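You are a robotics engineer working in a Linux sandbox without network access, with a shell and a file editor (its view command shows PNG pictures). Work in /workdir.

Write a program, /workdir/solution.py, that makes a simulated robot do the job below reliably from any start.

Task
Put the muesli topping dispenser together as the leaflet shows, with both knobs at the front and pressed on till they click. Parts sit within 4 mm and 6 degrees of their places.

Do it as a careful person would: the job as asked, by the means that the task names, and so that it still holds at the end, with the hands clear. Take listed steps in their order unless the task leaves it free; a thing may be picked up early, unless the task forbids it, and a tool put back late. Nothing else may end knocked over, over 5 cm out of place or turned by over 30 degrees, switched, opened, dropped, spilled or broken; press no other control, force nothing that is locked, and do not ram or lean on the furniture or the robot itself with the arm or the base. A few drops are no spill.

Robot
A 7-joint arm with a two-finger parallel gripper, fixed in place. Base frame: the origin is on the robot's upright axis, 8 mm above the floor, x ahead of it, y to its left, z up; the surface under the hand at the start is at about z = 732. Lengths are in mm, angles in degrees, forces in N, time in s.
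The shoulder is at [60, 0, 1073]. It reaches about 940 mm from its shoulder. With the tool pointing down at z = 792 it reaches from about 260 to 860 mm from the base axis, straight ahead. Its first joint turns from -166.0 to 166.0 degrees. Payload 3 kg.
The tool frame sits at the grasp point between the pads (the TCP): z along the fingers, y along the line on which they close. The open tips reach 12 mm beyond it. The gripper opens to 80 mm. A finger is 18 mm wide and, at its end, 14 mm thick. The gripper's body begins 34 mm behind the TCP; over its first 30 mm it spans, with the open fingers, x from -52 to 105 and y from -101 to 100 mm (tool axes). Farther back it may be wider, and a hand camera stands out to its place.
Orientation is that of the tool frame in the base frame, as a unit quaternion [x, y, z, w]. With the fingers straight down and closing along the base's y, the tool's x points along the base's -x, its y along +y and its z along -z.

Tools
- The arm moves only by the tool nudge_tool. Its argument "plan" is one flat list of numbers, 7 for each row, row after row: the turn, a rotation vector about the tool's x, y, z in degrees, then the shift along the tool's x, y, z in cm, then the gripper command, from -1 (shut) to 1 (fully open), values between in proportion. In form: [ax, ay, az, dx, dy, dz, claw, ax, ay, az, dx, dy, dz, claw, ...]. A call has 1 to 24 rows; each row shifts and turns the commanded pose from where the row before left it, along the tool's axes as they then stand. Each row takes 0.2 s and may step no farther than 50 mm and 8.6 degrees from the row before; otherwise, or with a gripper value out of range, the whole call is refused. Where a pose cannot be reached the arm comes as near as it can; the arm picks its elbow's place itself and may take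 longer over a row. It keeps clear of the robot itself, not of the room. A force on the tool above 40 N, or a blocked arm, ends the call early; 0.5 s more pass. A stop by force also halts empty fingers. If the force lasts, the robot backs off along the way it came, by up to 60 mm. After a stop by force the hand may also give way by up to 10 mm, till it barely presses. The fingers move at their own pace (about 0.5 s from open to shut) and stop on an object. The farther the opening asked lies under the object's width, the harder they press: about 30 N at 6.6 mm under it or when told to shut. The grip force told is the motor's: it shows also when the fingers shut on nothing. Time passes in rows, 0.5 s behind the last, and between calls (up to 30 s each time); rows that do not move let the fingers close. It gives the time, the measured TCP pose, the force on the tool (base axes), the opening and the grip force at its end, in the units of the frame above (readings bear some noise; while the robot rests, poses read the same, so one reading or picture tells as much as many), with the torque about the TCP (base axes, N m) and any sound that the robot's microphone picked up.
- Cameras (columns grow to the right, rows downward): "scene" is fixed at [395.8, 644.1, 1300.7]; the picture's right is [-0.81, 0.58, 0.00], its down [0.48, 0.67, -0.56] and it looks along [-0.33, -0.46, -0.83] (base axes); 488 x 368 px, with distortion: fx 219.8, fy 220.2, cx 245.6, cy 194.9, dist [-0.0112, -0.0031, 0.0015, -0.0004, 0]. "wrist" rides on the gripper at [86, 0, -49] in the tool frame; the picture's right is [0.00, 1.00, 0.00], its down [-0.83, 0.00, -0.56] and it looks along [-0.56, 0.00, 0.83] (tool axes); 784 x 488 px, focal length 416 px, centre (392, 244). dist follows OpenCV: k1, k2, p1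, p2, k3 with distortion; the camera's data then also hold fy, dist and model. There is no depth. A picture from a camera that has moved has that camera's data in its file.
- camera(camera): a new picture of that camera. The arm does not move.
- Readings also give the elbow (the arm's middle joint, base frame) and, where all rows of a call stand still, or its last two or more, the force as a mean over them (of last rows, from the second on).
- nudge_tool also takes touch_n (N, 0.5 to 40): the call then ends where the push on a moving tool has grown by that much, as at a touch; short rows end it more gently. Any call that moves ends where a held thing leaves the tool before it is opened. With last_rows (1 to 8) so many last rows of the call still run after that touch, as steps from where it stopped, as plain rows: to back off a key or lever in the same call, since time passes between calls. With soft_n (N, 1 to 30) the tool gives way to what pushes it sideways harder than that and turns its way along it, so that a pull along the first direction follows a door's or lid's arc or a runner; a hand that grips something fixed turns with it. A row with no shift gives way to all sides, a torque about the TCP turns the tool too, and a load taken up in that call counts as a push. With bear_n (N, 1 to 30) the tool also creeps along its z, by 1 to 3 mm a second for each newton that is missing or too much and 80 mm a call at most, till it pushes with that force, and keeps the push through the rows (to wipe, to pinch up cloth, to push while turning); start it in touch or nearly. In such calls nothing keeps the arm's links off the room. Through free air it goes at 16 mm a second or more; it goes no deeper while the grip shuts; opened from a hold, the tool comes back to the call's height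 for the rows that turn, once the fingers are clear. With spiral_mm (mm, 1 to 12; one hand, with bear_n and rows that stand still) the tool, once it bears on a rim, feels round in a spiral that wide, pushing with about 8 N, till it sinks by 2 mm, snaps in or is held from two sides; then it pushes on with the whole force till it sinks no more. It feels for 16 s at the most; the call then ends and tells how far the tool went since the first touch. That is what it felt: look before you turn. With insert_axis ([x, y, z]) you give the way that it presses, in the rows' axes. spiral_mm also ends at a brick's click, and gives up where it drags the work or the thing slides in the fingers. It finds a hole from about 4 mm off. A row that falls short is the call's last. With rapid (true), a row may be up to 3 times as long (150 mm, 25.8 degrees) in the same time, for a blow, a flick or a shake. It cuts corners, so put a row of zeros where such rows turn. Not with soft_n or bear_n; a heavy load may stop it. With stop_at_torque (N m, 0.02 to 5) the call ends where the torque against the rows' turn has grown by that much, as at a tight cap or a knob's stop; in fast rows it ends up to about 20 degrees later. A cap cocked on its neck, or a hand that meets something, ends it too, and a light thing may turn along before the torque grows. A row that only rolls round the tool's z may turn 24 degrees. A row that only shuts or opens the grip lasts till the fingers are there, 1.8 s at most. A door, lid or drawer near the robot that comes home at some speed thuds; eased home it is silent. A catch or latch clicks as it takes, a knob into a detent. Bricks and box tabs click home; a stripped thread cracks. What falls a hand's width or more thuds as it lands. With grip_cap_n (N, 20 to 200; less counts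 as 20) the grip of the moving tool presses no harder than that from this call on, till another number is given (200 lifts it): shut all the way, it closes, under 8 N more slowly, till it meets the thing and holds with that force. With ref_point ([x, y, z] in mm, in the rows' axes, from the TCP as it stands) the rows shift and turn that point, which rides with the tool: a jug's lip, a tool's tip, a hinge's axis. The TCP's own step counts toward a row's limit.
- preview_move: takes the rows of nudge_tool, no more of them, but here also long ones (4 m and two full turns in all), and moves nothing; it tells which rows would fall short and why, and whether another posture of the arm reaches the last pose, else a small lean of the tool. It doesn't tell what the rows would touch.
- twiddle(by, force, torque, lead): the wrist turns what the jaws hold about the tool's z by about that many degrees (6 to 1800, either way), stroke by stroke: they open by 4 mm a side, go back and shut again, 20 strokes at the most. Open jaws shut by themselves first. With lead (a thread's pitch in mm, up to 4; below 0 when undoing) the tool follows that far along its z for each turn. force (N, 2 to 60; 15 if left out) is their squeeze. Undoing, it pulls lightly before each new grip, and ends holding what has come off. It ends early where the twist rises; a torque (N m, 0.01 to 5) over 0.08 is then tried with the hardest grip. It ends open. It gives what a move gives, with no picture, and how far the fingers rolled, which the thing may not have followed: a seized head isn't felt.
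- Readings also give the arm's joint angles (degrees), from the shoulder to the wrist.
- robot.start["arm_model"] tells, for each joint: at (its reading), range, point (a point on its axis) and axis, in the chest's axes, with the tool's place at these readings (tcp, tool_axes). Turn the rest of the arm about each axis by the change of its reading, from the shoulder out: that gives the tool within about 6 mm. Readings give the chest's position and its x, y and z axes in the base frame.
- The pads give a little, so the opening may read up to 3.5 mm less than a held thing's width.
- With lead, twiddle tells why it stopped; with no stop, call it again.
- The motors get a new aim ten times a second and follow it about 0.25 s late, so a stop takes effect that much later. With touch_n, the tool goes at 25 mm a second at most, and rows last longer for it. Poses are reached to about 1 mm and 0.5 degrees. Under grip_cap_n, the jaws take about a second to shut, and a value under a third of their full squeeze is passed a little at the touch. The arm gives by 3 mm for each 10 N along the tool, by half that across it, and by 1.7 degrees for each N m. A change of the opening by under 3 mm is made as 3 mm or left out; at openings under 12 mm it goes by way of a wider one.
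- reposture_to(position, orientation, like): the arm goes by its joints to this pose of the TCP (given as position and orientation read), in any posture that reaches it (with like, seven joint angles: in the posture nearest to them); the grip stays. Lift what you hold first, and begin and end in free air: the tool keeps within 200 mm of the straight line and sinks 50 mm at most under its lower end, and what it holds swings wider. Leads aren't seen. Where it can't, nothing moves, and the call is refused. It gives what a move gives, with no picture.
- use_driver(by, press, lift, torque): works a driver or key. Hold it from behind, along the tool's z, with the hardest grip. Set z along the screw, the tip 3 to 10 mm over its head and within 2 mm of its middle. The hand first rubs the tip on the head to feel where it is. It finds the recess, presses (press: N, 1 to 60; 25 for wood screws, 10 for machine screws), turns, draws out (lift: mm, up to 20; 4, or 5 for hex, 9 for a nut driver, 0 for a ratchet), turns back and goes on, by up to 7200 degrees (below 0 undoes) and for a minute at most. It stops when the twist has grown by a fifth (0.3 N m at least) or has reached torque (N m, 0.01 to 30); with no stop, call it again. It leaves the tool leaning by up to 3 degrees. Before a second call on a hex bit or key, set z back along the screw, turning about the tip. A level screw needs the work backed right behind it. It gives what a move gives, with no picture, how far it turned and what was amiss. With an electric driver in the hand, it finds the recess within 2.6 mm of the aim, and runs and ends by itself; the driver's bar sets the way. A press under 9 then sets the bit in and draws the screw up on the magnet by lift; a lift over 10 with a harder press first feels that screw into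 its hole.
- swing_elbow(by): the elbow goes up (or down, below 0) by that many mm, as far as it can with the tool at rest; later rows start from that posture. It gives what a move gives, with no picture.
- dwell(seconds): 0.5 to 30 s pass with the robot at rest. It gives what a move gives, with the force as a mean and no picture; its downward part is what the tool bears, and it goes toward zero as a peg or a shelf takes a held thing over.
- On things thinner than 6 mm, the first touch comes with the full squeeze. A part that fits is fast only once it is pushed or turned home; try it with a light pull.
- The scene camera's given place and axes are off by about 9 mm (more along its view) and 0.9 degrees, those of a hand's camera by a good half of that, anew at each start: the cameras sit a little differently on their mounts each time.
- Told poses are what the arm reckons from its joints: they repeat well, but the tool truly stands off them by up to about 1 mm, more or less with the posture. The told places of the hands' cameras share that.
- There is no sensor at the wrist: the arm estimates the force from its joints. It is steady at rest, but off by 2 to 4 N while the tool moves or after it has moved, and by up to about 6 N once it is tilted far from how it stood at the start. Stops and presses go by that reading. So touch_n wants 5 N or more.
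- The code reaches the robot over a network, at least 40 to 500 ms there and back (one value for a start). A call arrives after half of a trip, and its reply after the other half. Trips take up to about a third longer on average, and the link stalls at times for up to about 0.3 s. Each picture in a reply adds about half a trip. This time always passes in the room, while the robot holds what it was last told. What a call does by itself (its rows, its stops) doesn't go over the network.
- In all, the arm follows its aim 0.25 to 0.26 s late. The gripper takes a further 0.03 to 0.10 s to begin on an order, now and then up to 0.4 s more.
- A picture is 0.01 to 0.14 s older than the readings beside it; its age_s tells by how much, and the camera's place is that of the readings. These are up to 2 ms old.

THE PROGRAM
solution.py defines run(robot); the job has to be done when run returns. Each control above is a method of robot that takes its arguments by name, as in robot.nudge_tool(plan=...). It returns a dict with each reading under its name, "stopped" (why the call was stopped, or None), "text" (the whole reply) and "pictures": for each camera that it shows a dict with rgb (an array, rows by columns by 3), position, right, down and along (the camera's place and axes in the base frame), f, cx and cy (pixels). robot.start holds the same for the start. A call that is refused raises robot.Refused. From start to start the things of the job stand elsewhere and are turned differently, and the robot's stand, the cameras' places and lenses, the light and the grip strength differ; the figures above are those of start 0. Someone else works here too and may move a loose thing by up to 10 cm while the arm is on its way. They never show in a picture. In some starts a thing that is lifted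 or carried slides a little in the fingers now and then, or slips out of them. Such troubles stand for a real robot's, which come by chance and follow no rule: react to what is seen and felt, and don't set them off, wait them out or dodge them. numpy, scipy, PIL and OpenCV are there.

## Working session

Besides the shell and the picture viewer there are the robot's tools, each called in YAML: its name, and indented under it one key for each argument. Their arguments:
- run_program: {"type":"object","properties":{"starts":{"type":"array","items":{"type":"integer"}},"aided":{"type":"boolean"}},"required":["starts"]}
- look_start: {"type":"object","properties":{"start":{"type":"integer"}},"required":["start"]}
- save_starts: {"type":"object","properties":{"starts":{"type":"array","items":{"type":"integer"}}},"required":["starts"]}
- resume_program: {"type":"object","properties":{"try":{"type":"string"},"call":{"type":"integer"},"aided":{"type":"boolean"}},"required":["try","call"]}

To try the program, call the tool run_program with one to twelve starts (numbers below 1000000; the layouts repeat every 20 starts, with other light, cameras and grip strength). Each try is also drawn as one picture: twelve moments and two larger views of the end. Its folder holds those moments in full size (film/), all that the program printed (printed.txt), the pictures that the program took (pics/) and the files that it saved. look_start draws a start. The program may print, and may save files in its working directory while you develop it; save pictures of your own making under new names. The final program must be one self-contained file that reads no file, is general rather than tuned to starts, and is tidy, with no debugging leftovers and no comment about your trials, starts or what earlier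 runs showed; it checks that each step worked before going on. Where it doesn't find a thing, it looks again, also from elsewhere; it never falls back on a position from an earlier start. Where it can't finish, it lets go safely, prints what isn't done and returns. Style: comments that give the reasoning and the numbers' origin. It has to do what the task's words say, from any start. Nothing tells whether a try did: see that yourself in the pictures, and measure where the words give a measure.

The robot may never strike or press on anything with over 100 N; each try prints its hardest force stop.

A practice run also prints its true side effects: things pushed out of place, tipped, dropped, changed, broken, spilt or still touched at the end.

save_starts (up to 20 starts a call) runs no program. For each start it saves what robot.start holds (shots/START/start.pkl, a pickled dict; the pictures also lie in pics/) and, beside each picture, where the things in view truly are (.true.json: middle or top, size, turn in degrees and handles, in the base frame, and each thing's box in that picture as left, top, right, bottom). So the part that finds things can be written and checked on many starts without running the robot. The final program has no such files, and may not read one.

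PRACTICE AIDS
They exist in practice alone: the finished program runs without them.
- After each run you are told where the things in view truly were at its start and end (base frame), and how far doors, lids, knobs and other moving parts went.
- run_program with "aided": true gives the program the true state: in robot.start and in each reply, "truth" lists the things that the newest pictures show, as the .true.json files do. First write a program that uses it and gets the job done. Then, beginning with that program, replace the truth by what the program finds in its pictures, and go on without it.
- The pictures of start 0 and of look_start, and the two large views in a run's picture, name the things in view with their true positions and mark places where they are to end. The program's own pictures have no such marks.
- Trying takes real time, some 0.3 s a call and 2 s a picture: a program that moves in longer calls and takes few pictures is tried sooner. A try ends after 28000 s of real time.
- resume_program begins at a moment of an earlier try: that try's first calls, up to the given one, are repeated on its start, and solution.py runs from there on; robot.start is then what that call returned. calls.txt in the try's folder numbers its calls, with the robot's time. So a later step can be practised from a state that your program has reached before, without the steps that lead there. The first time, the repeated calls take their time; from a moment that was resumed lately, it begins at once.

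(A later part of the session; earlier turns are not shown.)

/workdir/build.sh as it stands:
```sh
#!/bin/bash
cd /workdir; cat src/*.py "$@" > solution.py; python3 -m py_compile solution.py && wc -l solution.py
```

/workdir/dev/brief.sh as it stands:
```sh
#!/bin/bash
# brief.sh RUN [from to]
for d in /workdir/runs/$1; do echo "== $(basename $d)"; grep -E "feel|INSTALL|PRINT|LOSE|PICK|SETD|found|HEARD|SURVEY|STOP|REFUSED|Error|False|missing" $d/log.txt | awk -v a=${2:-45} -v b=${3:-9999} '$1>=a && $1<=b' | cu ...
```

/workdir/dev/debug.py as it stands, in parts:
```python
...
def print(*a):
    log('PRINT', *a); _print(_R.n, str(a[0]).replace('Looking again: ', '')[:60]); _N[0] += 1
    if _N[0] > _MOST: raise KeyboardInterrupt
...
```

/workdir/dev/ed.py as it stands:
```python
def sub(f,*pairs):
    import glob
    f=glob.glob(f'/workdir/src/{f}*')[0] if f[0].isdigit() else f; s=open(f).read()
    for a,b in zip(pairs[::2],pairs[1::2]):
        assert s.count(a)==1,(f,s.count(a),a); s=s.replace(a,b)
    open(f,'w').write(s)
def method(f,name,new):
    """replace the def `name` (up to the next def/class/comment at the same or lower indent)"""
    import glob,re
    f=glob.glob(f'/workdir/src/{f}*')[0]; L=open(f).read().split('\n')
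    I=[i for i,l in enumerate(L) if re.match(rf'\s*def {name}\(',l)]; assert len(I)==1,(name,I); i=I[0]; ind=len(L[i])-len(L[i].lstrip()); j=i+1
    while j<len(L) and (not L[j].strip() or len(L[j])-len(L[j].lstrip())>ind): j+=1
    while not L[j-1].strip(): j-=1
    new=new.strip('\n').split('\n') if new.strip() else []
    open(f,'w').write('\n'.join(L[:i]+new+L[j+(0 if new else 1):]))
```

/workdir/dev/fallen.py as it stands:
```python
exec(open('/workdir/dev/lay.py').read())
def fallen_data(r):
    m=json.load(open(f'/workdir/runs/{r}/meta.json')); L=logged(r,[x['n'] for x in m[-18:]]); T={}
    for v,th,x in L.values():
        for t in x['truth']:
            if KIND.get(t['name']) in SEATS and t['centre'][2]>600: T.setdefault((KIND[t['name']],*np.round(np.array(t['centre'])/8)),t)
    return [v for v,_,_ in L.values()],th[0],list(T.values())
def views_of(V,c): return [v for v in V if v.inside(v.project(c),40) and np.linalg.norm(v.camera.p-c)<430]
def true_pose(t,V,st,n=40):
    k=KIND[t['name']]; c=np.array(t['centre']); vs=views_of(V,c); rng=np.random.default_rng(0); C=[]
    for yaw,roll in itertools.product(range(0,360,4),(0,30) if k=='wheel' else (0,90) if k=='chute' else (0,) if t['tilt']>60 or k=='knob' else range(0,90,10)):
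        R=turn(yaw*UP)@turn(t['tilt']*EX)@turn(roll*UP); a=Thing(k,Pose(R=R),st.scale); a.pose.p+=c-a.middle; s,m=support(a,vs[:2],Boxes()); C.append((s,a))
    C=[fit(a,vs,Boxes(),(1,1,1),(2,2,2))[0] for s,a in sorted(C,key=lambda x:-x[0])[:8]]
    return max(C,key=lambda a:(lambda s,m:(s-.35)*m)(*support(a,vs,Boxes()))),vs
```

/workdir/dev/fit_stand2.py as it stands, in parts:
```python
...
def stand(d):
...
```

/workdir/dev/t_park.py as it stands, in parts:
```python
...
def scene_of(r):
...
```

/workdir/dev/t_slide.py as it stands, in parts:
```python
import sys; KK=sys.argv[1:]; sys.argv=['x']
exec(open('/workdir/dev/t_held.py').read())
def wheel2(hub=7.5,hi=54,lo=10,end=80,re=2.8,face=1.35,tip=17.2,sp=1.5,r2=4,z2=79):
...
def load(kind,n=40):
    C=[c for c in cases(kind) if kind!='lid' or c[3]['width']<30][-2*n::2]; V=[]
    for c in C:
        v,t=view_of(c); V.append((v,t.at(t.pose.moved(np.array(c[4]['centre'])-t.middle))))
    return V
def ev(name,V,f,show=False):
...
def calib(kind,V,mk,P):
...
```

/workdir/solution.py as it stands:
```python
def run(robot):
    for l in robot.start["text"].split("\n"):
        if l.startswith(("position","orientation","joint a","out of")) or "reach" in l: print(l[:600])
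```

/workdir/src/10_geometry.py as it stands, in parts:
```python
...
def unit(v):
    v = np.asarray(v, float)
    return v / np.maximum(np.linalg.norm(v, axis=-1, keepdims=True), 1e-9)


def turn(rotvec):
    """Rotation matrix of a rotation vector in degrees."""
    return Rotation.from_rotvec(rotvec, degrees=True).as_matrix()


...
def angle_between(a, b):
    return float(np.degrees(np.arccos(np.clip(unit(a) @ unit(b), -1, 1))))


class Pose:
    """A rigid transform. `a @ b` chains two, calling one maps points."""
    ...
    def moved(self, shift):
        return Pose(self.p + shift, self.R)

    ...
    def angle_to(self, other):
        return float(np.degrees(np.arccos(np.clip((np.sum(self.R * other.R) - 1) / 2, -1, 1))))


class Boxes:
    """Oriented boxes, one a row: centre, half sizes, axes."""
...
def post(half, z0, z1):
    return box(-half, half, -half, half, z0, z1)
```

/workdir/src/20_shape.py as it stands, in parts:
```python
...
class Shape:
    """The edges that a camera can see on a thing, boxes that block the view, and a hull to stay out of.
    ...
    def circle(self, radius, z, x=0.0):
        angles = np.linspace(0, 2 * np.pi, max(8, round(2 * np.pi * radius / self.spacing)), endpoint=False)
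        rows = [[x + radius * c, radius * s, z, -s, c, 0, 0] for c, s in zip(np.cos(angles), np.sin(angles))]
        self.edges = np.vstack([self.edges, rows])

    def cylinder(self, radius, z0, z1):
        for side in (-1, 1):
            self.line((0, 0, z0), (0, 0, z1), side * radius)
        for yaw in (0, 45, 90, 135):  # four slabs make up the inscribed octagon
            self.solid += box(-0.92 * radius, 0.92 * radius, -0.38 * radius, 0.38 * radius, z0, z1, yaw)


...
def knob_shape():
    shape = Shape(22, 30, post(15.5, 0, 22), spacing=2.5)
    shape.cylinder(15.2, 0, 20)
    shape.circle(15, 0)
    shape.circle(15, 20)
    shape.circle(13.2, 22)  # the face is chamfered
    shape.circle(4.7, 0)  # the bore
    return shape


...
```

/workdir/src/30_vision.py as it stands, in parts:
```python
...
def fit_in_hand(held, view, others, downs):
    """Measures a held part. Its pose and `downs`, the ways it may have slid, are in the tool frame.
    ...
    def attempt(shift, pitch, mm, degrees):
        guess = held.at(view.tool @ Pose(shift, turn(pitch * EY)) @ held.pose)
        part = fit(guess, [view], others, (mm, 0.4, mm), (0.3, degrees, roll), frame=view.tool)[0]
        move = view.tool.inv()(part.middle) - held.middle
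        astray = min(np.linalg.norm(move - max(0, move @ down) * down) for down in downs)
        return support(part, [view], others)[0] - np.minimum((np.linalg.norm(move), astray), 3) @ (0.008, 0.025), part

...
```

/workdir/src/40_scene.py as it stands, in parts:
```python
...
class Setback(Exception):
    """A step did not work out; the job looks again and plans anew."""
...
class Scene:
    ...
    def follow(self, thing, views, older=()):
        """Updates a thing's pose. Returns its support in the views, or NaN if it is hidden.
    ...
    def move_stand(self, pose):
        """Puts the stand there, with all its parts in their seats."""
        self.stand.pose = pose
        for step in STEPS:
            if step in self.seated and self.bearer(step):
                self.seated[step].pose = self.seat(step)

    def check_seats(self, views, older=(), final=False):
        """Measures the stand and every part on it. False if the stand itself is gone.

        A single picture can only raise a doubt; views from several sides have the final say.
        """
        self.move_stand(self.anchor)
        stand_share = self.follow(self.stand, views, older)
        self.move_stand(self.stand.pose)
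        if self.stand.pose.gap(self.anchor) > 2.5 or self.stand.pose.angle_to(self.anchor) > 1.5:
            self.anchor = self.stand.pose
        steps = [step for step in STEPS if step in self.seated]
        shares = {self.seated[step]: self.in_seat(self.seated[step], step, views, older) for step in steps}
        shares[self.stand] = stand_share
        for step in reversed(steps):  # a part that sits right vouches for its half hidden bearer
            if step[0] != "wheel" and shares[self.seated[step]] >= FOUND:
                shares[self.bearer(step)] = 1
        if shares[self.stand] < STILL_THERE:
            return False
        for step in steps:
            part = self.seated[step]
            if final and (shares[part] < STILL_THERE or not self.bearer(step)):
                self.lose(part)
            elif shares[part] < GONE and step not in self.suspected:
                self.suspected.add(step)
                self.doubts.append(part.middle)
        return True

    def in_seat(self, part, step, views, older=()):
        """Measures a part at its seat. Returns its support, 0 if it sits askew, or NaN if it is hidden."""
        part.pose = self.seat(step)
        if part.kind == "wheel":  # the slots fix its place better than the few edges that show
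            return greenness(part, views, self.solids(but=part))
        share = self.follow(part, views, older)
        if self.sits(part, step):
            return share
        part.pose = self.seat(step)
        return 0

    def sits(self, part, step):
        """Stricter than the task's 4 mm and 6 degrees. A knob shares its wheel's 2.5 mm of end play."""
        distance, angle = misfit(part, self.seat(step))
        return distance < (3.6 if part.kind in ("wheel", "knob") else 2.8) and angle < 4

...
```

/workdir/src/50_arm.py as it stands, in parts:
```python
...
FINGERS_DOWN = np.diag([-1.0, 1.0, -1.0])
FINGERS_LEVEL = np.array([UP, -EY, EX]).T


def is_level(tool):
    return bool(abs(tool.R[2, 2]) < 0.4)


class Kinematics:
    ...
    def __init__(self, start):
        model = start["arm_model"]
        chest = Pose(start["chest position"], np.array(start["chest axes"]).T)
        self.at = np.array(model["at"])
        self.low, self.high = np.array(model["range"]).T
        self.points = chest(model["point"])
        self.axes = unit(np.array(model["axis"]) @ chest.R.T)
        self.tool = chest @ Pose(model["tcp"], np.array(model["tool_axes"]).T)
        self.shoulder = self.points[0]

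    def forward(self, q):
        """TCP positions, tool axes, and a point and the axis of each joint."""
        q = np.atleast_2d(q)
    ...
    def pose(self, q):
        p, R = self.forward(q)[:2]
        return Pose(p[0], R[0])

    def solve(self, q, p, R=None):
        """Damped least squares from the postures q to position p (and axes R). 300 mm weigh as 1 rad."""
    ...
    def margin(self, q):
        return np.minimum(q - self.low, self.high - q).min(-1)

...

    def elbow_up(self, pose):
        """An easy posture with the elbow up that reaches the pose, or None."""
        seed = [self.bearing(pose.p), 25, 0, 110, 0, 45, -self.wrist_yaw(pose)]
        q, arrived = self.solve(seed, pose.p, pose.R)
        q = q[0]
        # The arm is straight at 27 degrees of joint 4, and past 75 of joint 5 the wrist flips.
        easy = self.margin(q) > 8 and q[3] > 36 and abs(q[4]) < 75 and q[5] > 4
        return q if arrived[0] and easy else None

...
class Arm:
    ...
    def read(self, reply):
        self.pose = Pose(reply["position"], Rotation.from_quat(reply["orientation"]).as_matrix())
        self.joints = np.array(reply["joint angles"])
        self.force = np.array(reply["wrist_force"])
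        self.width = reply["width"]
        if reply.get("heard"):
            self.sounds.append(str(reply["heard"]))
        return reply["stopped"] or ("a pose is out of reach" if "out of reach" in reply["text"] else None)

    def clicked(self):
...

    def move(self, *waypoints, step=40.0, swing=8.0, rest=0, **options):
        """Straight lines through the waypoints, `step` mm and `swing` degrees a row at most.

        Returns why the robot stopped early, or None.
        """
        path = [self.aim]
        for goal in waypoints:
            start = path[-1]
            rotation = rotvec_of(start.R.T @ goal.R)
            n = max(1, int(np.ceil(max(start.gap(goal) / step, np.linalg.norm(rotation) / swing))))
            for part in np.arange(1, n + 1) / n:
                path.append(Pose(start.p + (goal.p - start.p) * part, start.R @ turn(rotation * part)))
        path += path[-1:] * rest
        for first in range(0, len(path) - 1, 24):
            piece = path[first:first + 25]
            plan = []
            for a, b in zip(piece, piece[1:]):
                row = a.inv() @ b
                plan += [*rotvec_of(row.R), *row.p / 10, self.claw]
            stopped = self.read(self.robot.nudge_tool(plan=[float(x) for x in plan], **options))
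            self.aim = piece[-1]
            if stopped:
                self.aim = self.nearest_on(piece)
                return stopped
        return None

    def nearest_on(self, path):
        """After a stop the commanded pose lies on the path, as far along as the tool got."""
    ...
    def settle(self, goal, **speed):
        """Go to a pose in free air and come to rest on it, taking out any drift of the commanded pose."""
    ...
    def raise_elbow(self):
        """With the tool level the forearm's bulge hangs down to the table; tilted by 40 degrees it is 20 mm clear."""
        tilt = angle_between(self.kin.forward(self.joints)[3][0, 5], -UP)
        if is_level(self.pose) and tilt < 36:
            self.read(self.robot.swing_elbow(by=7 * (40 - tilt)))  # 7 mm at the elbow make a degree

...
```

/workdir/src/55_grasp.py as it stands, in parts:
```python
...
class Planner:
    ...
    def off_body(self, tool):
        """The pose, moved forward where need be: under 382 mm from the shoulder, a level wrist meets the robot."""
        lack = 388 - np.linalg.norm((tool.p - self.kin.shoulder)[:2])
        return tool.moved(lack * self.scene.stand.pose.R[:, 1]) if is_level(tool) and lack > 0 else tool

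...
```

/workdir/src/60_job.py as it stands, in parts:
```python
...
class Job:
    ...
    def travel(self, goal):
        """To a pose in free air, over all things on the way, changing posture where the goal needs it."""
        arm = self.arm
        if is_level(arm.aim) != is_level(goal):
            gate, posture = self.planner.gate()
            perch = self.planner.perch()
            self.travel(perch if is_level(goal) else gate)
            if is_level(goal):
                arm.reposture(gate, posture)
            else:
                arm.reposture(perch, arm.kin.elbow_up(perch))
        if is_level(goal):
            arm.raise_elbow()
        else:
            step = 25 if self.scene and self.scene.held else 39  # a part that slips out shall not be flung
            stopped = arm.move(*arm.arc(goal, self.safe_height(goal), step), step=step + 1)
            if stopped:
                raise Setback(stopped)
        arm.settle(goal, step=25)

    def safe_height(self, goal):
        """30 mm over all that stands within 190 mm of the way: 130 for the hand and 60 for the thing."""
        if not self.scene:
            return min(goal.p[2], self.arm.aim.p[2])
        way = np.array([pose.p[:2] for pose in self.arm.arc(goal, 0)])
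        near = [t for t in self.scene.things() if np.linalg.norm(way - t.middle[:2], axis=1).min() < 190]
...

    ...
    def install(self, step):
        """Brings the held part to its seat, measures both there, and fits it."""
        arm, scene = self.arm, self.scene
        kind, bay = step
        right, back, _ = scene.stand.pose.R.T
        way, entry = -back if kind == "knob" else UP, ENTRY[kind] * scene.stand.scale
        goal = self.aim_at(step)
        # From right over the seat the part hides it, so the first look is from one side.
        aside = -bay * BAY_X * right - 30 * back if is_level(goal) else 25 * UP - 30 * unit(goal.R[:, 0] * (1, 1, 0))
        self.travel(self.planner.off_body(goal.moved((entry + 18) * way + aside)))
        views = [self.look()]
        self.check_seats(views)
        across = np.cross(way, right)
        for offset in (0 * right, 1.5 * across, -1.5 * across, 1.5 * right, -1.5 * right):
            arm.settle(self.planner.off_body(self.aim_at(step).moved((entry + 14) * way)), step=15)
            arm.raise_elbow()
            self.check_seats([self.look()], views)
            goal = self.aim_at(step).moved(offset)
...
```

```bash
cd /workdir && cat >> dev/t_slide.py <<'E'
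def knob2(r0=15,z0=0,r1=15,z1=20,r2=13.2,z2=22,rc=15.2):
    shape = Shape(22, 30, post(15.5, 0, 22), spacing=2.5)
    shape.cylinder(rc, z0, z1); shape.circle(r0, z0); shape.circle(r1, z1); shape.circle(r2, z2); shape.circle(4.7, 0)
    return shape
NEW=lambda p,v:fit_in_hand(p.at(v.tool.inv()@p.pose),v,Boxes(),[UP]+[-UP@v.tool.R]*bool(abs(v.tool.R[2,2])<.4))
if KK[0]=='knob':
    V=load('knob',45); calib('knob',V,knob2,dict(r0=15,z0=0,r1=15,z1=20,r2=13.2,z2=22,rc=15.2)); ev('cal',V,NEW)
if KK[0]=='sag':
    for k in ('wheel','hopper','chute'):
      V=load(k,15)
      for a in (8,16,30):
        E=[]
        for v,t in V:
            s=NEW(t.at(v.tool@Pose((1.5*(k=='wheel'),0,-1),turn(a*EY))@v.tool.inv()@t.pose),v); E.append('%.0f/%.0f'%(np.linalg.norm(s.middle-t.middle),angle_between(s.pose.R[:,2],t.pose.R[:,2])))
        print(k,a,' '.join(E))
E
export OMP_NUM_THREADS=1; python3 dev/t_slide.py knob > /tmp/o1 & python3 dev/t_slide.py sag; wait; cat /tmp/o1; ls runs | grep -E "^01[67]" | tr '\n' ' '; python3 -c "
import pickle;print(list(pickle.load(open('dev/fallen.pkl','rb'))))"
```

```text
wheel 8 2/0 1/0 1/0 1/0 1/0 1/1 1/0 1/1 1/0 2/0 1/1 1/0 1/1 2/0 2/0
wheel 16 2/6 2/4 1/0 2/1 1/1 2/1 1/0 1/1 2/9 2/7 1/2 0/0 1/5 1/0 1/0
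wheel 30 1/1 0/0 1/0 2/2 1/0 1/1 1/1 1/1 2/1 2/0 0/0 0/0 1/0 1/0 2/0
hopper 8 0/0 1/0 0/0 0/0 0/0 1/0 1/0 1/1 1/0 2/0 1/1 1/1 1/1 1/1 1/1
hopper 16 0/0 1/0 0/0 0/0 0/0 1/0 1/0 1/0 1/0 2/0 1/0 1/0 0/0 0/0 0/0
hopper 30 0/0 1/0 0/0 0/0 0/0 1/0 1/0 1/0 1/0 2/0 1/0 1/0 0/0 0/0 0/0
chute 8 0/0 1/0 1/0 2/0 1/0 0/0 1/0 3/4 1/0 1/0 1/0 1/0 0/0 0/0 1/1
chute 16 0/0 11/18 1/0 2/0 1/0 0/0 1/0 1/0 1/0 1/0 1/0 1/0 0/0 0/0 1/0
chute 30 0/0 1/0 1/0 2/0 1/0 0/0 1/0 6/1 1/0 1/0 1/0 1/0 0/0 0/0 1/0
0.691 {'r0': 15.35, 'z0': 0, 'r1': 15.25, 'z1': 20, 'r2': 13.05, 'z2': 21.85, 'rc': 15.2}
cal m[-0.6  0.1] sd[0.6 0.4] >2: 3/38 max 2.2 | m[-0.3 -0.2] sd[0.6 0.6] >2: 2/38 max 2.3 | m[-0.1 -0.4] sd[0.7 0.7] >2: 4/38 max 2.3
016_start34 017_start34 ['022_start2', '022_start8', '022_start34']
```

```bash
cd /workdir && python3 - <<'E'
import sys; sys.path.insert(0,'/workdir/dev')
from ed import *
sub('30','(0.008, 0.025)','(0.014, 0.02)','< 0.6:\n        tries','< 0.68:\n        tries')
sub('20','''    shape.circle(15, 0)
    shape.circle(15, 20)
    shape.circle(13.2, 22)''','''    shape.circle(15.2, 0)
    shape.circle(15.1, 20)
    shape.circle(13, 22)''')
E
export OMP_NUM_THREADS=1; python3 dev/t_slide.py new wheel knob lid > /tmp/o1 & python3 dev/t_slide.py sag | grep -v hopper; wait; cat /tmp/o1; python3 dev/t_fall.py 022_start2 022_start8 022_start34 2>&1 | grep -v "chute\|hopper"
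```

```text
wheel 8 2/0 1/0 1/0 2/1 1/0 3/1 1/0 1/1 1/0 2/0 1/1 1/0 1/1 2/0 2/0
wheel 16 1/0 1/1 1/0 2/1 1/0 2/1 1/1 1/1 3/1 3/0 0/1 0/0 1/0 1/0 1/0
wheel 30 1/1 0/0 1/0 2/2 1/0 1/1 1/1 1/1 2/1 2/0 0/0 0/0 1/0 1/0 2/0
chute 8 0/0 1/0 1/0 2/0 1/0 0/0 1/0 3/4 1/0 1/0 1/0 1/0 0/0 0/0 1/0
chute 16 0/0 1/0 1/0 2/0 1/0 0/0 1/0 1/0 1/0 1/0 1/0 1/0 0/0 0/0 1/0
chute 30 0/0 1/0 1/0 2/0 1/0 0/0 1/0 6/1 1/0 1/0 1/0 1/0 0/0 0/0 1/0
wheel m[-0.1 -0. ] sd[0.5 0.4] >2: 0/30 max 1.5 | m[ 0.1 -0.5] sd[0.7 0.9] >2: 3/30 max 3.1 | m[ 0.  -0.4] sd[0.7 0.7] >2: 3/30 max 2.6
0.15 s
knob m[-0.2 -0.1] sd[0.6 0.5] >2: 1/30 max 2.1 | m[-0.  -0.3] sd[0.7 0.8] >2: 2/30 max 3.5 | m[ 0.1 -0.5] sd[0.7 0.7] >2: 3/30 max 2.6
0.25 s
lid m[ 0.2 -0.1] sd[0.4 0.4] >2: 0/26 max 1.5 | m[ 0.2 -0.1] sd[0.4 0.5] >2: 0/26 max 1.5 | m[ 0.2 -0.1] sd[0.7 0.4] >2: 1/26 max 2.7
0.08 s
start2 wheel t90 5s true 421 flip 312 | best  384 0.63/425 d1 a1 | far -
start2 lid t17 6s true 270 flip 35 | best  324 0.69/368 d1 a3 | far   63 0.46/345 d190 a163 x
start2 knob t21 4s true 172 flip 117 | best  183 0.62/327 d0 a0 | far -
start2 lid t0 6s true 418 flip 209 | best  423 0.74/411 d0 a1 | far -
start2 knob t0 4s true 363 flip 219 | best  378 0.86/326 d0 a1 | far -
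start8 wheel t90 5s true 421 flip 292 | best  418 0.65/412 d1 a2 | far -
start8 lid t11 6s true 393 flip 160 | best  419 0.74/410 d1 a1 | far   68 0.47/345 d165 a168 x
start8 lid t12 6s true 437 flip 210 | best  464 0.80/385 d0 a0 | far  224 0.63/330 d347 a166 x
start34 wheel t90 5s true 283 flip 211 | best  321 0.59/412 d1 a3 | far -319 0.21/419 d174 a90 x
start34 knob t90 4s true 158 flip 122 | best  163 0.62/298 d0 a1 | far -
start34 lid t0 6s true 459 flip 121 | best  472 0.77/424 d0 a0 | far  104 0.51/329 d108 a169 x
start34 lid t0 6s true 474 flip 178 | best  482 0.79/412 d0 a1 | far   42 0.50/138 d325 a142 x
start34 knob t0 4s true 319 flip 174 | best  334 0.83/311 d0 a2 | far -
```

```bash
cd /workdir && python3 - <<'E'
import sys; sys.path.insert(0,'/workdir/dev')
from ed import *
sub('50','''        self.shoulder = self.points[0]
''','''        self.shoulder = self.points[0]
        self.wrist = self.tool.inv()(self.points[5])  # in the tool frame
        self.span = np.linalg.norm(self.forward([0, 0, 0, BENT, 0, 0, 0])[2][0, 5] - self.shoulder)
''','''FINGERS_LEVEL = np.array([UP, -EY, EX]).T
''','''FINGERS_LEVEL = np.array([UP, -EY, EX]).T
BENT = 36  # the least angle of the elbow joint; the arm is straight at 27 degrees
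''','''        # The arm is straight at 27 degrees of joint 4, and past 75 of joint 5 the wrist flips.
        easy = self.margin(q) > 8 and q[3] > 36 and abs(q[4]) < 75 and q[5] > 4
''','''        easy = self.margin(q) > 8 and q[3] > BENT and abs(q[4]) < 75 and q[5] > 4  # else the wrist flips
''','''    def elbow_up(self, pose):''','''    def within_reach(self, pose):
        """A downward pose, drawn in where the arm would be stretched."""
        out, z = unit((pose.p - self.shoulder) * (1, 1, 0)), pose.R[:, 2]
        wrist = pose.p - self.shoulder + self.wrist[2] * z - np.hypot(*self.wrist[:2]) * unit(out - (out @ z) * z)
        excess = np.hypot(*wrist[:2]) - np.sqrt(max(0, self.span ** 2 - wrist[2] ** 2))
        return pose.moved(-max(0, excess) * out)

    def elbow_up(self, pose):''',
'''        return reply["stopped"] or ("a pose is out of reach" if "out of reach" in reply["text"] else None)
''','''        return reply["stopped"] or (OUT_OF_REACH if OUT_OF_REACH in reply["text"] else None)
''','''BENT = 36''','''OUT_OF_REACH = "out of reach"  # a reply's words for a row that fell short
BENT = 36''',
'''rest=0, **options):
        """Straight lines through the waypoints, `step` mm and `swing` degrees a row at most.

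        Returns why''','''rest=0, bound=None, **options):
        """Straight lines through the waypoints, `step` mm and `swing` degrees a row at most.

        `bound` may bend them, pose by pose. Returns why''',
'''        for goal in waypoints:
            start = path[-1]
''','''        for start, goal in zip((self.aim, *waypoints), waypoints):
''','''                path.append(Pose(start.p + (goal.p - start.p) * part, start.R @ turn(rotation * part)))
''','''                pose = Pose(start.p + (goal.p - start.p) * part, start.R @ turn(rotation * part))
                path.append(bound(pose) if bound else pose)
''','''                self.aim = self.nearest_on(piece)''','''                self.aim = self.pose if stopped == OUT_OF_REACH else self.nearest_on(piece)''')
sub('60','''        if is_level(goal):
            arm.raise_elbow()
        else:
            step = 25 if self.scene and self.scene.held else 39  # a part that slips out shall not be flung
            stopped = arm.move(*arm.arc(goal, self.safe_height(goal), step), step=step + 1)
            if stopped:
                raise Setback(stopped)
        arm.settle(goal, step=25)
''','''        if is_level(goal):
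            if goal.p[2] < arm.aim.p[2] + 20:
                arm.raise_elbow()
            stopped = arm.move(goal, step=25, bound=self.planner.off_body)
        else:
            step = 25 if self.scene and self.scene.held else 39  # a part that slips out shall not be flung
            stopped = arm.move(*arm.arc(goal, self.safe_height(goal), step), step=step + 1, bound=arm.kin.within_reach)
        if stopped:
            raise Setback(stopped)
        arm.settle(arm.aim)
''','self.travel(self.planner.off_body(goal.moved((entry + 18) * way + aside)))','self.travel(goal.moved((entry + 18) * way + aside))')
sub('40','''        self.move_stand(self.anchor)
        stand_share = self.follow(self.stand, views, older)
        self.move_stand(self.stand.pose)
        if self.stand.pose.gap(self.anchor) > 2.5 or self.stand.pose.angle_to(self.anchor) > 1.5:
''','''        last = self.stand.pose
        self.move_stand(self.anchor)
        stand_share = self.follow(self.stand, views, older)
        self.move_stand(self.stand.pose if stand_share >= STILL_THERE else last)
        if self.stand.pose.gap(self.anchor) > 2 or self.stand.pose.angle_to(self.anchor) > 1.5:
''','''        if self.sits(part, step):
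            return share''','''        if self.sits(part, step, 1.2 if len(views) == 1 else 0):  # one picture shows depth poorly
            return share''','''    def sits(self, part, step):''','''    def sits(self, part, step, leeway=0.0):''','''        return distance < (3.6''','''        return distance - leeway < (3.6''')
E
./build.sh dev/debug.py; cat > /tmp/r1.py <<'E'
exec(open('/workdir/dev/t_park.py').read())
sc,kin=scene_of('021_start8'); print(kin.span,kin.wrist)
for z in (800,900,1000,1100,1200):
  for lean in (0,20,-20):
    p=kin.within_reach(Pose((334,847,z),turn(40*UP)@FINGERS_DOWN@turn(lean*EY))); print(z,lean,np.hypot(*(p.p-kin.shoulder)[:2]).round(),kin.solve([70,25,0,110,0,45,30],p.p,p.R)[0].round())
E
python3 /tmp/r1.py
```

```text
1829 solution.py
717.1378979224544 [  63.25  -61.16 -207.02]
800 0 802.0 [[72. 75.  0. 37. -0. 68. 32.]]
800 20 738.0 [[68. 74.  4. 37.  6. 86. 28.]]
800 -20 853.0 [[76. 78. -6. 37. -8. 49. 40.]]
900 0 804.0 [[72. 67.  0. 37. -0. 76. 32.]]
900 20 739.0 [[68. 66.  4. 37.  6. 94. 29.]]
900 -20 861.0 [[76. 70. -5. 37. -8. 57. 38.]]
1000 0 792.0 [[72. 59.  0. 37. -0. 84. 32.]]
1000 20 725.0 [[ 68.  58.   4.  37.   7. 102.  31.]]
1000 -20 854.0 [[76. 62. -4. 37. -8. 65. 37.]]
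1100 0 766.0 [[72. 51.  0. 37. -0. 92. 32.]]
1100 20 697.0 [[ 67.  50.   3.  36.   8. 111.  32.]]
1100 -20 833.0 [[76. 54. -4. 37. -9. 73. 36.]]
1200 0 723.0 [[ 72.  42.   1.  38.  -0. 101.  32.]]
1200 20 651.0 [[ 67.  41.   3.  37.   9. 119.  33.]]
1200 -20 796.0 [[76. 45. -3. 37. -9. 81. 34.]]
```

run_program:
  starts: [33,8,6,7,11,15]
  aided: true

```text
start 33: the program ran to its end; ended at 731 s after 424 calls; force stops 0; side effects: md knob0 on the floor; picture: runs/032_start33/film.png
truly, at the start (base frame, mm): cream chute middle [481.0, 351.0, 771.0], turned 14.0 degrees; green paddle wheel middle [473.0, -217.0, 781.0], turned -94.0 degrees; clear hopper middle [555.0, 308.0, 791.0], turned -16.0 degrees; hopper lid middle [570.0, -224.0, 751.0], turned -94.0 degrees; cream chute middle [481.0, 244.0, 771.0], turned 32.0 degrees; green paddle wheel middle [466.0, -315.0, 781.0], turned -94.0 degrees; clear hopper middle [571.0, 235.0, 791.0], turned -102.0 degrees; hopper lid middle [562.0, -322.0, 751.0], turned -94.0 degrees; black knob middle [376.0, -210.0, 748.0], turned 86.0 degrees; black knob middle [369.0, -307.0, 748.0], turned 86.0 degrees; chute tray middle [522.0, 300.0, 739.0], turned -102.0 degrees
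truly, at the end (base frame, mm): cream chute middle [528.0, 57.0, 821.0], turned 85.0 degrees; green paddle wheel middle [520.0, 57.0, 828.0], turned 85.0 degrees; clear hopper middle [555.0, 308.0, 791.0], turned -16.0 degrees; hopper lid middle [570.0, -224.0, 751.0], turned -94.0 degrees; cream chute middle [519.0, -41.0, 821.0], turned -95.0 degrees; green paddle wheel middle [511.0, -39.0, 828.0], turned 85.0 degrees; clear hopper middle [571.0, 235.0, 791.0], turned -102.0 degrees; hopper lid middle [562.0, -322.0, 751.0], turned -94.0 degrees; black knob middle [369.0, -307.0, 748.0], turned 86.0 degrees; wheel rest middle [469.0, -266.0, 745.0], turned -94.0 degrees; wheel tray middle [469.0, -266.0, 739.0], turned -94.0 degrees
54 stopped in row 4: the held thing left the tool; the commande
55 the chute has slipped out.
228 stopped in row 4: the held thing left the tool; the commande
229 the knob has slipped out.
324 a viewpoint is out of reach.
376 out of reach.
424 out of reach.
CUT

start 8: the program ran to its end; ended at 573 s after 393 calls; force stops 0; side effects: none; picture: runs/032_start8/film.png
truly, at the start (base frame, mm): cream chute middle [296.0, 667.0, 788.0], turned -72.0 degrees; green paddle wheel middle [653.0, 259.0, 798.0], turned -50.0 degrees; clear hopper middle [335.0, 748.0, 809.0], turned -142.0 degrees; hopper lid middle [721.0, 317.0, 766.0], turned -50.0 degrees; cream chute middle [360.0, 600.0, 788.0], turned -57.0 degrees; green paddle wheel middle [722.0, 177.0, 798.0], turned -50.0 degrees; clear hopper middle [409.0, 672.0, 809.0], turned -110.0 degrees; hopper lid middle [790.0, 235.0, 766.0], turned -50.0 degrees; black knob middle [585.0, 201.0, 762.0], turned 130.0 degrees; black knob middle [654.0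, 119.0, 762.0], turned 130.0 degrees; dispenser stand middle [541.0, 450.0, 787.0], turned -55.0 degrees; wheel rest middle [687.0, 218.0, 759.0], turned -50.0 degrees
truly, at the end (base frame, mm): cream chute middle [515.0, 497.0, 842.0], turned -55.0 degrees; green paddle wheel middle [509.0, 492.0, 850.0], turned 125.0 degrees; clear hopper middle [516.0, 498.0, 929.0], turned -145.0 degrees; hopper lid middle [517.0, 497.0, 995.0], turned 35.0 degrees; cream chute middle [577.0, 410.0, 842.0], turned -55.0 degrees; green paddle wheel middle [571.0, 406.0, 850.0], turned 125.0 degrees; clear hopper middle [577.0, 410.0, 929.0], turned -145.0 degrees; hopper lid middle [577.0, 411.0, 995.0], turned -55.0 degrees; black knob middle [478.0, 470.0, 850.0], turned -55.0 degrees; black knob middle [540.0, 383.0, 850.0], turned -55.0 degrees; dispenser stand middle [541.0, 451.0, 787.0], turned -55.0 degrees; chute tray middle [375.0, 680.0, 752.0], turned -57.0 degrees
393 The dispenser is assembled and both knobs have clicked.

start 6: the program ran to its end; ended at 597 s after 408 calls; force stops 0; side effects: none; picture: runs/032_start6/film.png
truly, at the start (base frame, mm): cream chute middle [344.0, 456.0, 790.0], turned 33.0 degrees; green paddle wheel middle [685.0, 24.0, 801.0], turned -59.0 degrees; clear hopper middle [412.0, 559.0, 812.0], turned 141.0 degrees; hopper lid middle [770.0, 69.0, 768.0], turned -59.0 degrees; cream chute middle [383.0, 402.0, 790.0], turned -64.0 degrees; green paddle wheel middle [742.0, -69.0, 801.0], turned -59.0 degrees; clear hopper middle [464.0, 495.0, 812.0], turned 39.0 degrees; hopper lid middle [821.0, -15.0, 768.0], turned -59.0 degrees; black knob middle [606.0, -30.0, 763.0], turned 121.0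 degrees; black knob middle [656.0, -114.0, 763.0], turned 121.0 degrees; chute tray middle [414.0, 477.0, 754.0], turned -64.0 degrees
truly, at the end (base frame, mm): cream chute middle [550.0, 289.0, 845.0], turned -59.0 degrees; green paddle wheel middle [542.0, 283.0, 853.0], turned 121.0 degrees; clear hopper middle [551.0, 288.0, 933.0], turned 121.0 degrees; hopper lid middle [551.0, 288.0, 1001.0], turned 31.0 degrees; cream chute middle [608.0, 193.0, 845.0], turned -59.0 degrees; green paddle wheel middle [600.0, 188.0, 853.0], turned 121.0 degrees; clear hopper middle [608.0, 193.0, 933.0], turned -59.0 degrees; hopper lid middle [609.0, 193.0, 1001.0], turned -59.0 degrees; black knob middle [509.0, 263.0, 853.0], turned -59.0 degrees; black knob middle [567.0, 168.0, 853.0], turned -59.0 degrees; dispenser stand middle [574.0, 238.0, 789.0], turned -59.0 degrees; chute tray middle [414.0, 477.0, 754.0], turned -64.0 degrees
47 something has been moved.
408 The dispenser is assembled and both knobs have clicked.

start 7: the program ran to its end; ended at 642 s after 405 calls; force stops 1, the hardest at 118 N; side effects: none; picture: runs/032_start7/film.png
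truly, at the start (base frame, mm): cream chute middle [230.0, 633.0, 773.0], turned -53.0 degrees; green paddle wheel middle [617.0, 187.0, 784.0], turned -60.0 degrees; clear hopper middle [329.0, 691.0, 796.0], turned 79.0 degrees; hopper lid middle [708.0, 233.0, 751.0], turned -60.0 degrees; cream chute middle [296.0, 545.0, 773.0], turned -53.0 degrees; green paddle wheel middle [585.0, 113.0, 778.0], turned -79.0 degrees; clear hopper middle [369.0, 592.0, 796.0], turned -85.0 degrees; hopper lid middle [757.0, 146.0, 751.0], turned -60.0 degrees; black knob middle [531.0, 133.0, 747.0], turned 120.0 degrees; black knob middle [580.0, 46.0, 747.0], turned 120.0 degrees; chute tray middle [314.0, 628.0, 737.0], turned -53.0 degrees
truly, at the end (base frame, mm): cream chute middle [482.0, 430.0, 829.0], turned -57.0 degrees; green paddle wheel middle [536.0, 334.0, 837.0], turned 122.0 degrees; clear hopper middle [483.0, 431.0, 917.0], turned 33.0 degrees; hopper lid middle [483.0, 431.0, 985.0], turned -57.0 degrees; cream chute middle [542.0, 339.0, 829.0], turned -57.0 degrees; green paddle wheel middle [475.0, 425.0, 837.0], turned 124.0 degrees; clear hopper middle [542.0, 338.0, 917.0], turned -147.0 degrees; hopper lid middle [542.0, 339.0, 985.0], turned -57.0 degrees; black knob middle [442.0, 403.0, 837.0], turned -56.0 degrees; black knob middle [503.0, 313.0, 837.0], turned -58.0 degrees; dispenser stand middle [508.0, 381.0, 773.0], turned -57.0 degrees
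226 something has been moved.
405 The dispenser is assembled and both knobs have clicked.

start 11: the program ran to its end; ended at 968 s after 645 calls; force stops 0; side effects: none; picture: runs/032_start11/film.png
truly, at the start (base frame, mm): cream chute middle [15.0, 736.0, 788.0], turned -76.0 degrees; green paddle wheel middle [546.0, 448.0, 798.0], turned -37.0 degrees; clear hopper middle [49.0, 833.0, 808.0], turned -30.0 degrees; hopper lid middle [602.0, 523.0, 768.0], turned -37.0 degrees; cream chute middle [85.0, 674.0, 788.0], turned -30.0 degrees; green paddle wheel middle [627.0, 387.0, 798.0], turned -37.0 degrees; clear hopper middle [132.0, 726.0, 808.0], turned -16.0 degrees; hopper lid middle [683.0, 463.0, 768.0], turned -37.0 degrees; black knob middle [490.0, 372.0, 764.0], turned 143.0 degrees; black knob middle [571.0, 312.0, 764.0], turned 143.0 degrees
truly, at the end (base frame, mm): cream chute middle [286.0, 639.0, 839.0], turned -35.0 degrees; green paddle wheel middle [281.0, 633.0, 846.0], turned 145.0 degrees; clear hopper middle [286.0, 639.0, 920.0], turned -35.0 degrees; hopper lid middle [286.0, 640.0, 983.0], turned -35.0 degrees; cream chute middle [370.0, 582.0, 839.0], turned -34.0 degrees; green paddle wheel middle [366.0, 576.0, 846.0], turned 146.0 degrees; clear hopper middle [370.0, 583.0, 920.0], turned -34.0 degrees; hopper lid middle [370.0, 583.0, 983.0], turned -34.0 degrees; black knob middle [261.0, 603.0, 846.0], turned -35.0 degrees; black knob middle [345.0, 546.0, 846.0], turned -34.0 degrees; dispenser stand middle [325.0, 606.0, 787.0], turned -35.0 degrees; chute tray middle [67.0, 754.0, 755.0], turned -30.0 degrees
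131 the wheel can't be fitted as it is held.
191 the wheel can't be fitted as it is held.
249 the wheel can't be fitted as it is held.
305 the wheel can't be fitted as it is held.
645 The dispenser is assembled and both knobs have clicked.

start 15: the program ran to its end; ended at 731 s after 472 calls; force stops 0; side effects: none; picture: runs/032_start15/film.png
truly, at the start (base frame, mm): cream chute middle [391.0, 541.0, 786.0], turned 30.0 degrees; green paddle wheel middle [758.0, 118.0, 797.0], turned -57.0 degrees; clear hopper middle [486.0, 593.0, 808.0], turned -55.0 degrees; hopper lid middle [840.0, 170.0, 764.0], turned -57.0 degrees; cream chute middle [476.0, 457.0, 786.0], turned 44.0 degrees; green paddle wheel middle [816.0, 28.0, 797.0], turned -57.0 degrees; clear hopper middle [542.0, 538.0, 808.0], turned 100.0 degrees; hopper lid middle [897.0, 80.0, 764.0], turned -57.0 degrees; black knob middle [676.0, 65.0, 760.0], turned 123.0 degrees; black knob middle [733.0, -25.0, 760.0], turned 123.0 degrees; chute tray middle [469.0, 509.0, 751.0], turned -55.0 degrees
truly, at the end (base frame, mm): cream chute middle [618.0, 353.0, 840.0], turned -57.0 degrees; green paddle wheel middle [611.0, 349.0, 848.0], turned 123.0 degrees; clear hopper middle [676.0, 262.0, 927.0], turned -147.0 degrees; hopper lid middle [618.0, 353.0, 993.0], turned 32.0 degrees; cream chute middle [676.0, 262.0, 840.0], turned -57.0 degrees; green paddle wheel middle [670.0, 258.0, 848.0], turned 123.0 degrees; clear hopper middle [618.0, 353.0, 927.0], turned 122.0 degrees; hopper lid middle [677.0, 262.0, 993.0], turned -57.0 degrees; black knob middle [579.0, 328.0, 848.0], turned -57.0 degrees; black knob middle [638.0, 238.0, 848.0], turned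 -57.0 degrees; dispenser stand middle [642.0, 305.0, 785.0], turned -57.0 degrees; chute tray middle [469.0, 509.0, 751.0], turned -55.0 degrees
114 the wheel can't be fitted as it is held.
472 The dispenser is assembled and both knobs have clicked.
```

```bash
cd /workdir && dev/brief.sh '032*' | cut -c1-420
```

```text
== 032_start11

 48     follow False chute@[-50.8   4.9  89.9] t0 y-34 0.04/257 moved 0.0 err [200.4 -36.2  50.3]
 48     follow False chute@[-50.8   4.9  89.9] t0 y-34 0.04/257 moved 0.0 err [200.4 -36.2  50.3]
 48   found loose chute@[-330.4  -65.6   38.4] t0 y104 0.82/536 err [-0.6  0.2 -1.2]
 48   found loose chute@[-237.6  -77.1   38.3] t0 y150 0.84/493 err [-0.3  0.7 -1.3]
 48   found loose hopper@[-227.4   -7.4   58.9] t0 y74 0.83/444 err [ 0.3  0.6 -0.7]
 48   found loose hopper@[-356.5   35.    58.8] t0 y60 0.72/514 err [ 0.2  1.2 -0.8]
 48   missing {} bare 254 | 48 chute 0.7 [0.59] I61 [-0.20] | 77 chute 1.0 [0.74] I90 [0.01] | 106 wheel 0.0 [-0.30] I119
131 PRINT Looking again: the wheel can't be fitted as it is held.
132 SETDOWN touch [10.51]
151 SURVEY [271.2  -3.9  57.7]
164     green False wheel@[50.8 -1.9 97.5] t90 y-34 0.00 err [-180.   126.6   48.3]
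164   found loose wheel@[270.7  -5.   49.7] t0 y-1 0.67/425 err [0.3 0.6 0.5]
164   missing {} bare 360 | 164 wheel 0.0 [0.99] I175
189 STOP REACH n: row 1 [ -3.7  85.   69.  132.9 163.8  75.1 -86. ] [260.8 601.  904.4]
191 PRINT Looking again: the wheel can't be fitted as it is held.
192 SETDOWN [1.35]
213 SURVEY [269.4  -5.4  49.1]
226     green False wheel@[50.5 -2.6 97.8] t90 y-34 0.00 err [-179.6  126.2   48.6]
226   found loose wheel@[269.4  -5.6  49.6] t0 y1 0.69/430 err [-0.2  0.9  0.4]
226   missing {} bare 360 | 226 wheel 0.0 [-0.95] I237
249 PRINT Looking again: the wheel can't be fitted as it is held.
250 SETDOWN [1.43]
269 SURVEY [270.3  -5.3  49.4]
282     green False wheel@[50.8 -2.3 97.7] t90 y-34 0.00 err [-180.2  126.3   48.5]
282   found loose wheel@[270.3  -5.2  49.1] t0 y0 0.68/430 err [-0.1  0.7 -0.1]
282   missing {} bare 360 | 282 wheel 0.0 [-0.06] I293
305 PRINT Looking again: the wheel can't be fitted as it is held.
306 SETDOWN touch [4.51]
325 SURVEY [270.3  -5.3  49.3]
340     green False wheel@[50.5 -2.3 97.7] t90 y-34 0.00 err [-180.5  126.4   48.5]
340   found loose wheel@[270.2  -5.4  49. ] t0 y3 0.66/428 err [-0.4  0.6 -0.3]
340   missing {} bare 360 | 340 wheel 0.0 [-0.35] I351
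365 STOP REACH n: row 1 [ -3.5  85.   69.1 132.6 163.7  75.2 -85.7] [261.3 602.8 905.4] [0.50] | 374 wheel 0.0 [0.38] I395
409 STOP REACH n: row 1 [-13.6  70.8  66.8 135.6 163.4  66.5 -42.5] [345.8 545.  905. ] [0.04] | 418 knob 0.0 [0.14] I437
451 STOP REACH n: row 1 [  5.   74.2  58.  135.3 163.6  85.2 -56. ] [242.3 574.4 846.3] [1.16] snap | 473 knob 0.0 [-0.32] I492 [1.55] snap | 523 hopper 0.0 [0.02] I542 [0.58] | 556 hopper 1.3 [0.82] I567 [0.16] | 582 lid 0.0 [-0.76] I593 [0.05] | 608 lid 0.0 [-0.08] I621 [0.07]
645 PRINT The dispenser is assembled and both knobs have clicked.
== 032_start15
 [-0.41] I53 [-0.32] | 67 chute 1.3 [0.06] I78 [-0.47] | 92 wheel 0.0 [0.57] I103
114 PRINT Looking again: the wheel can't be fitted as it is held.
115 SETDOWN touch [11.25]
133 SURVEY [220.   -1.   61.9]
138     follow False knob@[ 219.5 -100.8   15.4] t0 y10 0.10/109 moved 0.0 err [20.2 13.1  0.1]
138 LOSE knob@[ 219.5 -100.8   15.4] t0 y10 err [20.2 13.1  0.1]
146     green False wheel@[ 53.8  -2.6 104.2] t90 y-57 0.00 err [-29.  174.6  78.9]
146   found loose wheel@[216.5 -73.6  25.1] t82 y-58 0.70/424 err [-0.5 -0.7 -0.2]
146   found loose knob@[ 220.1 -125.    15.6] t0 y14 0.86/286 err [ 0.2 -0.5  0.3]
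146   missing {} bare 431 | 146 wheel 17.6 [-1.06]
157 SETDOWN touch [6.20]
169 SURVEY [-246.8 -133.2   40.1]
182     green False wheel@[-53.5  -1.9 103.7] t90 y-57 0.00 err [216.4 -91.8  58.4]
182   found loose wheel@[-248.  -134.4   45.9] t0 y-2 0.70/448 err [-0.4 -0.2  0.6]
182   missing {} bare 431 | 182 wheel 0.0 [-0.56] I193 [0.81] | 215 wheel 0.0 [-0.22] I233 [-0.45] | 254 knob 0.0 [0.12] I272 [1.29] snap | 305 knob 0.0 [0.13] I323 [0.71] snap | 354 hopper 0.0 [1.11] I372 [0.23] | 386 hopper 0.0 [1.34] I397 [0.82] | 413 lid 2.0 [-0.55] I424 [0.01] | 438 lid 1.3 [-0.57] I449 [0.35]
472 PRINT The dispenser is assembled and both knobs have clicked.
== 032_start33
 [-1.04] I53
 54 STOP nudge_tool stopped in row 4: the held thing left the tool; the commanded pose is now the measured one
 54 PRINT Looking again: stopped in row 4: the held thing left the tool; the commanded pose is now the measure
 55 PRINT Looking again: the chute has slipped out.
 56 SURVEY [-230.3  -59.   137.1]
 71     follow False chute@[49.4  4.7 87.3] t0 y-95 0.10/182 moved 0.0 err [  58.8 -271.1   49.9]
 71     follow False chute@[-49.4   4.7  87.3] t0 y-95 0.08/453 moved 0.0 err [  67.4 -172.7   49.9]
 71   found loose chute@[-214.8  -77.4   37.7] t0 y27 0.82/489 err [-0.1 -0.8  0.2]
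 71   missing {} bare 526 | 71 chute 2.7 [-0.09] I82 [0.07] | 98 chute 1.3 [0.02] I109 [0.12] | 123 wheel 0.0 [0.86] I134 [0.23] | 156 wheel 0.0 [-0.06] I174 [0.05] | 196 knob 0.7 [-0.41] I216
228 STOP nudge_tool stopped in row 4: the held thing left the tool; the commanded pose is now the measured one
228 PRINT Looking again: stopped in row 4: the held thing left the tool; the commanded pose is now the measure thud
229 PRINT Looking again: the knob has slipped out.
230 SURVEY [-40.5 -65.2  94.6]
250   missing {'knob': 1} bare 526
250 SURVEY [0. 0. 0.]
262   missing {'knob': 1} bare 526
262 SURVEY [280.   0.   0.]
274   missing {'knob': 1} bare 526
274 SURVEY [-280.    0.    0.]
288   missing {'knob': 1} bare 526
288 SURVEY [520.   0.   0.]
302   missing {'knob': 1} bare 526
302 SURVEY [-520.    0.    0.]
317   missing {'knob': 1} bare 526
317 SURVEY [   0. -220.    0.]
324 PRINT Looking again: a viewpoint is out of reach.
325 SURVEY [0. 0. 0.]
339   missing {'knob': 1} bare 526
339 SURVEY [280.   0.   0.]
351   missing {'knob': 1} bare 526
351 SURVEY [-280.    0.    0.]
365   missing {'knob': 1} bare 526
365 SURVEY [520.   0.   0.]
376 STOP REACH n: row 4 (row 4: joint 1 at its end (1 is at the shoulder); short by 10.0 mm and 4.0 degrees) [
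376 PRINT Looking again: out of reach.
377 SURVEY [0. 0. 0.]
389   missing {'knob': 1} bare 526
389 SURVEY [280.   0.   0.]
401   missing {'knob': 1} bare 526
401 SURVEY [-280.    0.    0.]
415   missing {'knob': 1} bare 526
415 SURVEY [520.   0.   0.]
424 STOP REACH n: row 4 (row 4: joint 1 at its end (1 is at the shoulder); short by 10.0 mm and 4.0 degrees) [
424 PRINT Looking again: out of reach.
== 032_start6

 47     follow False chute@[-239.3  -78.9   41.9] t0 y116 0.10/144 moved 0.0 err [17.5 37.3 -0. ]
 47 LOSE chute@[-239.3  -78.9   41.9] t0 y116 err [17.5 37.3 -0. ]
 47     follow False chute@[-239.3  -78.9   41.9] t0 y116 0.10/144 moved 0.0 err [17.5 37.3 -0. ]
 47 LOSE chute@[-239.3  -78.9   41.9] t0 y116 err [17.5 37.3 -0. ]
 47 PRINT Looking again: something has been moved.
 48 SURVEY [-239.3  -78.9   41.9]
 60     follow False chute@[54.9  5.3 97.1] t0 y-59 0.06/99 moved 0.0 err [ 241.2 -171.3   55.1]
 60     follow False chute@[-54.9   5.3  97.1] t0 y-59 0.08/350 moved 0.0 err [184.6 -77.3  55.1]
 60   found loose chute@[-216.5 -113.    41.8] t0 y116 0.85/500 err [-0.1  0.2 -0.1]
 60   missing {} bare 351 | 60 chute 0.0 [-0.89] I71 [-0.39] | 85 chute 1.0 [-1.06] I96 [-0.22] | 110 wheel 0.0 [-0.45] I121 [0.24] | 141 wheel 0.0 [0.35] I159 [-0.38] | 180 knob 0.0 [0.27] I198 [1.23] snap | 229 knob 0.0 [-0.08] I247 [1.01] snap | 280 hopper 0.0 [1.05] I298 [0.17] | 314 hopper 0.0 [0.58] I327 [0.13] | 344 lid 1.3 [0.67] I355 [-0.16] | 370 lid 0.0 [0.19] I383 [0.50]
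408 PRINT The dispenser is assembled and both knobs have clicked.
== 032_start7
 [-0.55] I53 [0.28] | 67 chute 0.0 [-0.09] I78 [-0.11] | 92 wheel 0.0 [0.46] I103
116 STOP REACH n: row 1 [-33.8  71.6  65.2 146.9 163.8  79.8 -61.3] [443.9 403.3 898.3] [-0.35] | 125 wheel 0.0 [-0.66] I143 [0.17] | 164 knob 0.0 [0.28] I182 [1.58] snap | 214 knob 0.0
226     follow False knob@[ 320.2 -122.7   15.5] t0 y10 0.12/108 moved 0.0 err [  8.3 -78.3  -0.1]
226 LOSE knob@[ 320.2 -122.7   15.5] t0 y10 err [  8.3 -78.3  -0.1]
226     follow False knob@[ 320.2 -122.7   15.5] t0 y10 0.12/108 moved 0.0 err [  8.3 -78.3  -0.1]
226 LOSE knob@[ 320.2 -122.7   15.5] t0 y10 err [  8.3 -78.3  -0.1]
226 PRINT Looking again: something has been moved.
227 SURVEY [ 320.2 -122.7   15.5]
240   found loose knob@[249.7 -86.2  15. ] t2 y16 0.74/327 err [ 0.3  0.7 -0.7]
240   missing {} bare 642 | 240 knob 0.0 [-0.03]
250 STOP nudge_tool stopped in row 1: the force on the tool passed its limit at 118 N (the readings are from a I251 [0.81] snap | 286 hopper 0.0 [-0.19] I304 [0.57] | 318 hopper 0.0 [-0.29] I329 [0.58] | 344 lid 1.3 [-0.24] I355 [-0.19] | 369 lid 0.0 [0.28] I380 [0.35]
405 PRINT The dispenser is assembled and both knobs have clicked.
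== 032_start8
 [-1.15] I53 [-0.38] | 67 chute 0.7 [0.13] I80 [-0.08] | 94 wheel 0.0 [-0.20] I107
120 STOP REACH n: row 1 [-29.   85.1  70.  134.  163.4  71.4 -55.4] [475.6 471.1 911.3] [-0.05] | 129 wheel 0.0 [0.43] I150 [-0.08] | 172 knob 0.0 [-0.43] I190
203 STOP REACH n: row 1 [-20.6  72.6  58.7 137.  163.   81.3 -55.8] [449.  449.8 850.1] [0.81] snap | 224 knob 0.0 [-0.18] I244 [1.67] snap | 274 hopper 0.0 [-0.33] I292 [0.35] | 306 hopper 0.0 [0.24] I317 [0.05] | 332 lid 1.3 [0.38] I343 [-0.28] | 357 lid 0.0 [0.22] I368 [0.74]
393 PRINT The dispenser is assembled and both knobs have clicked.
```

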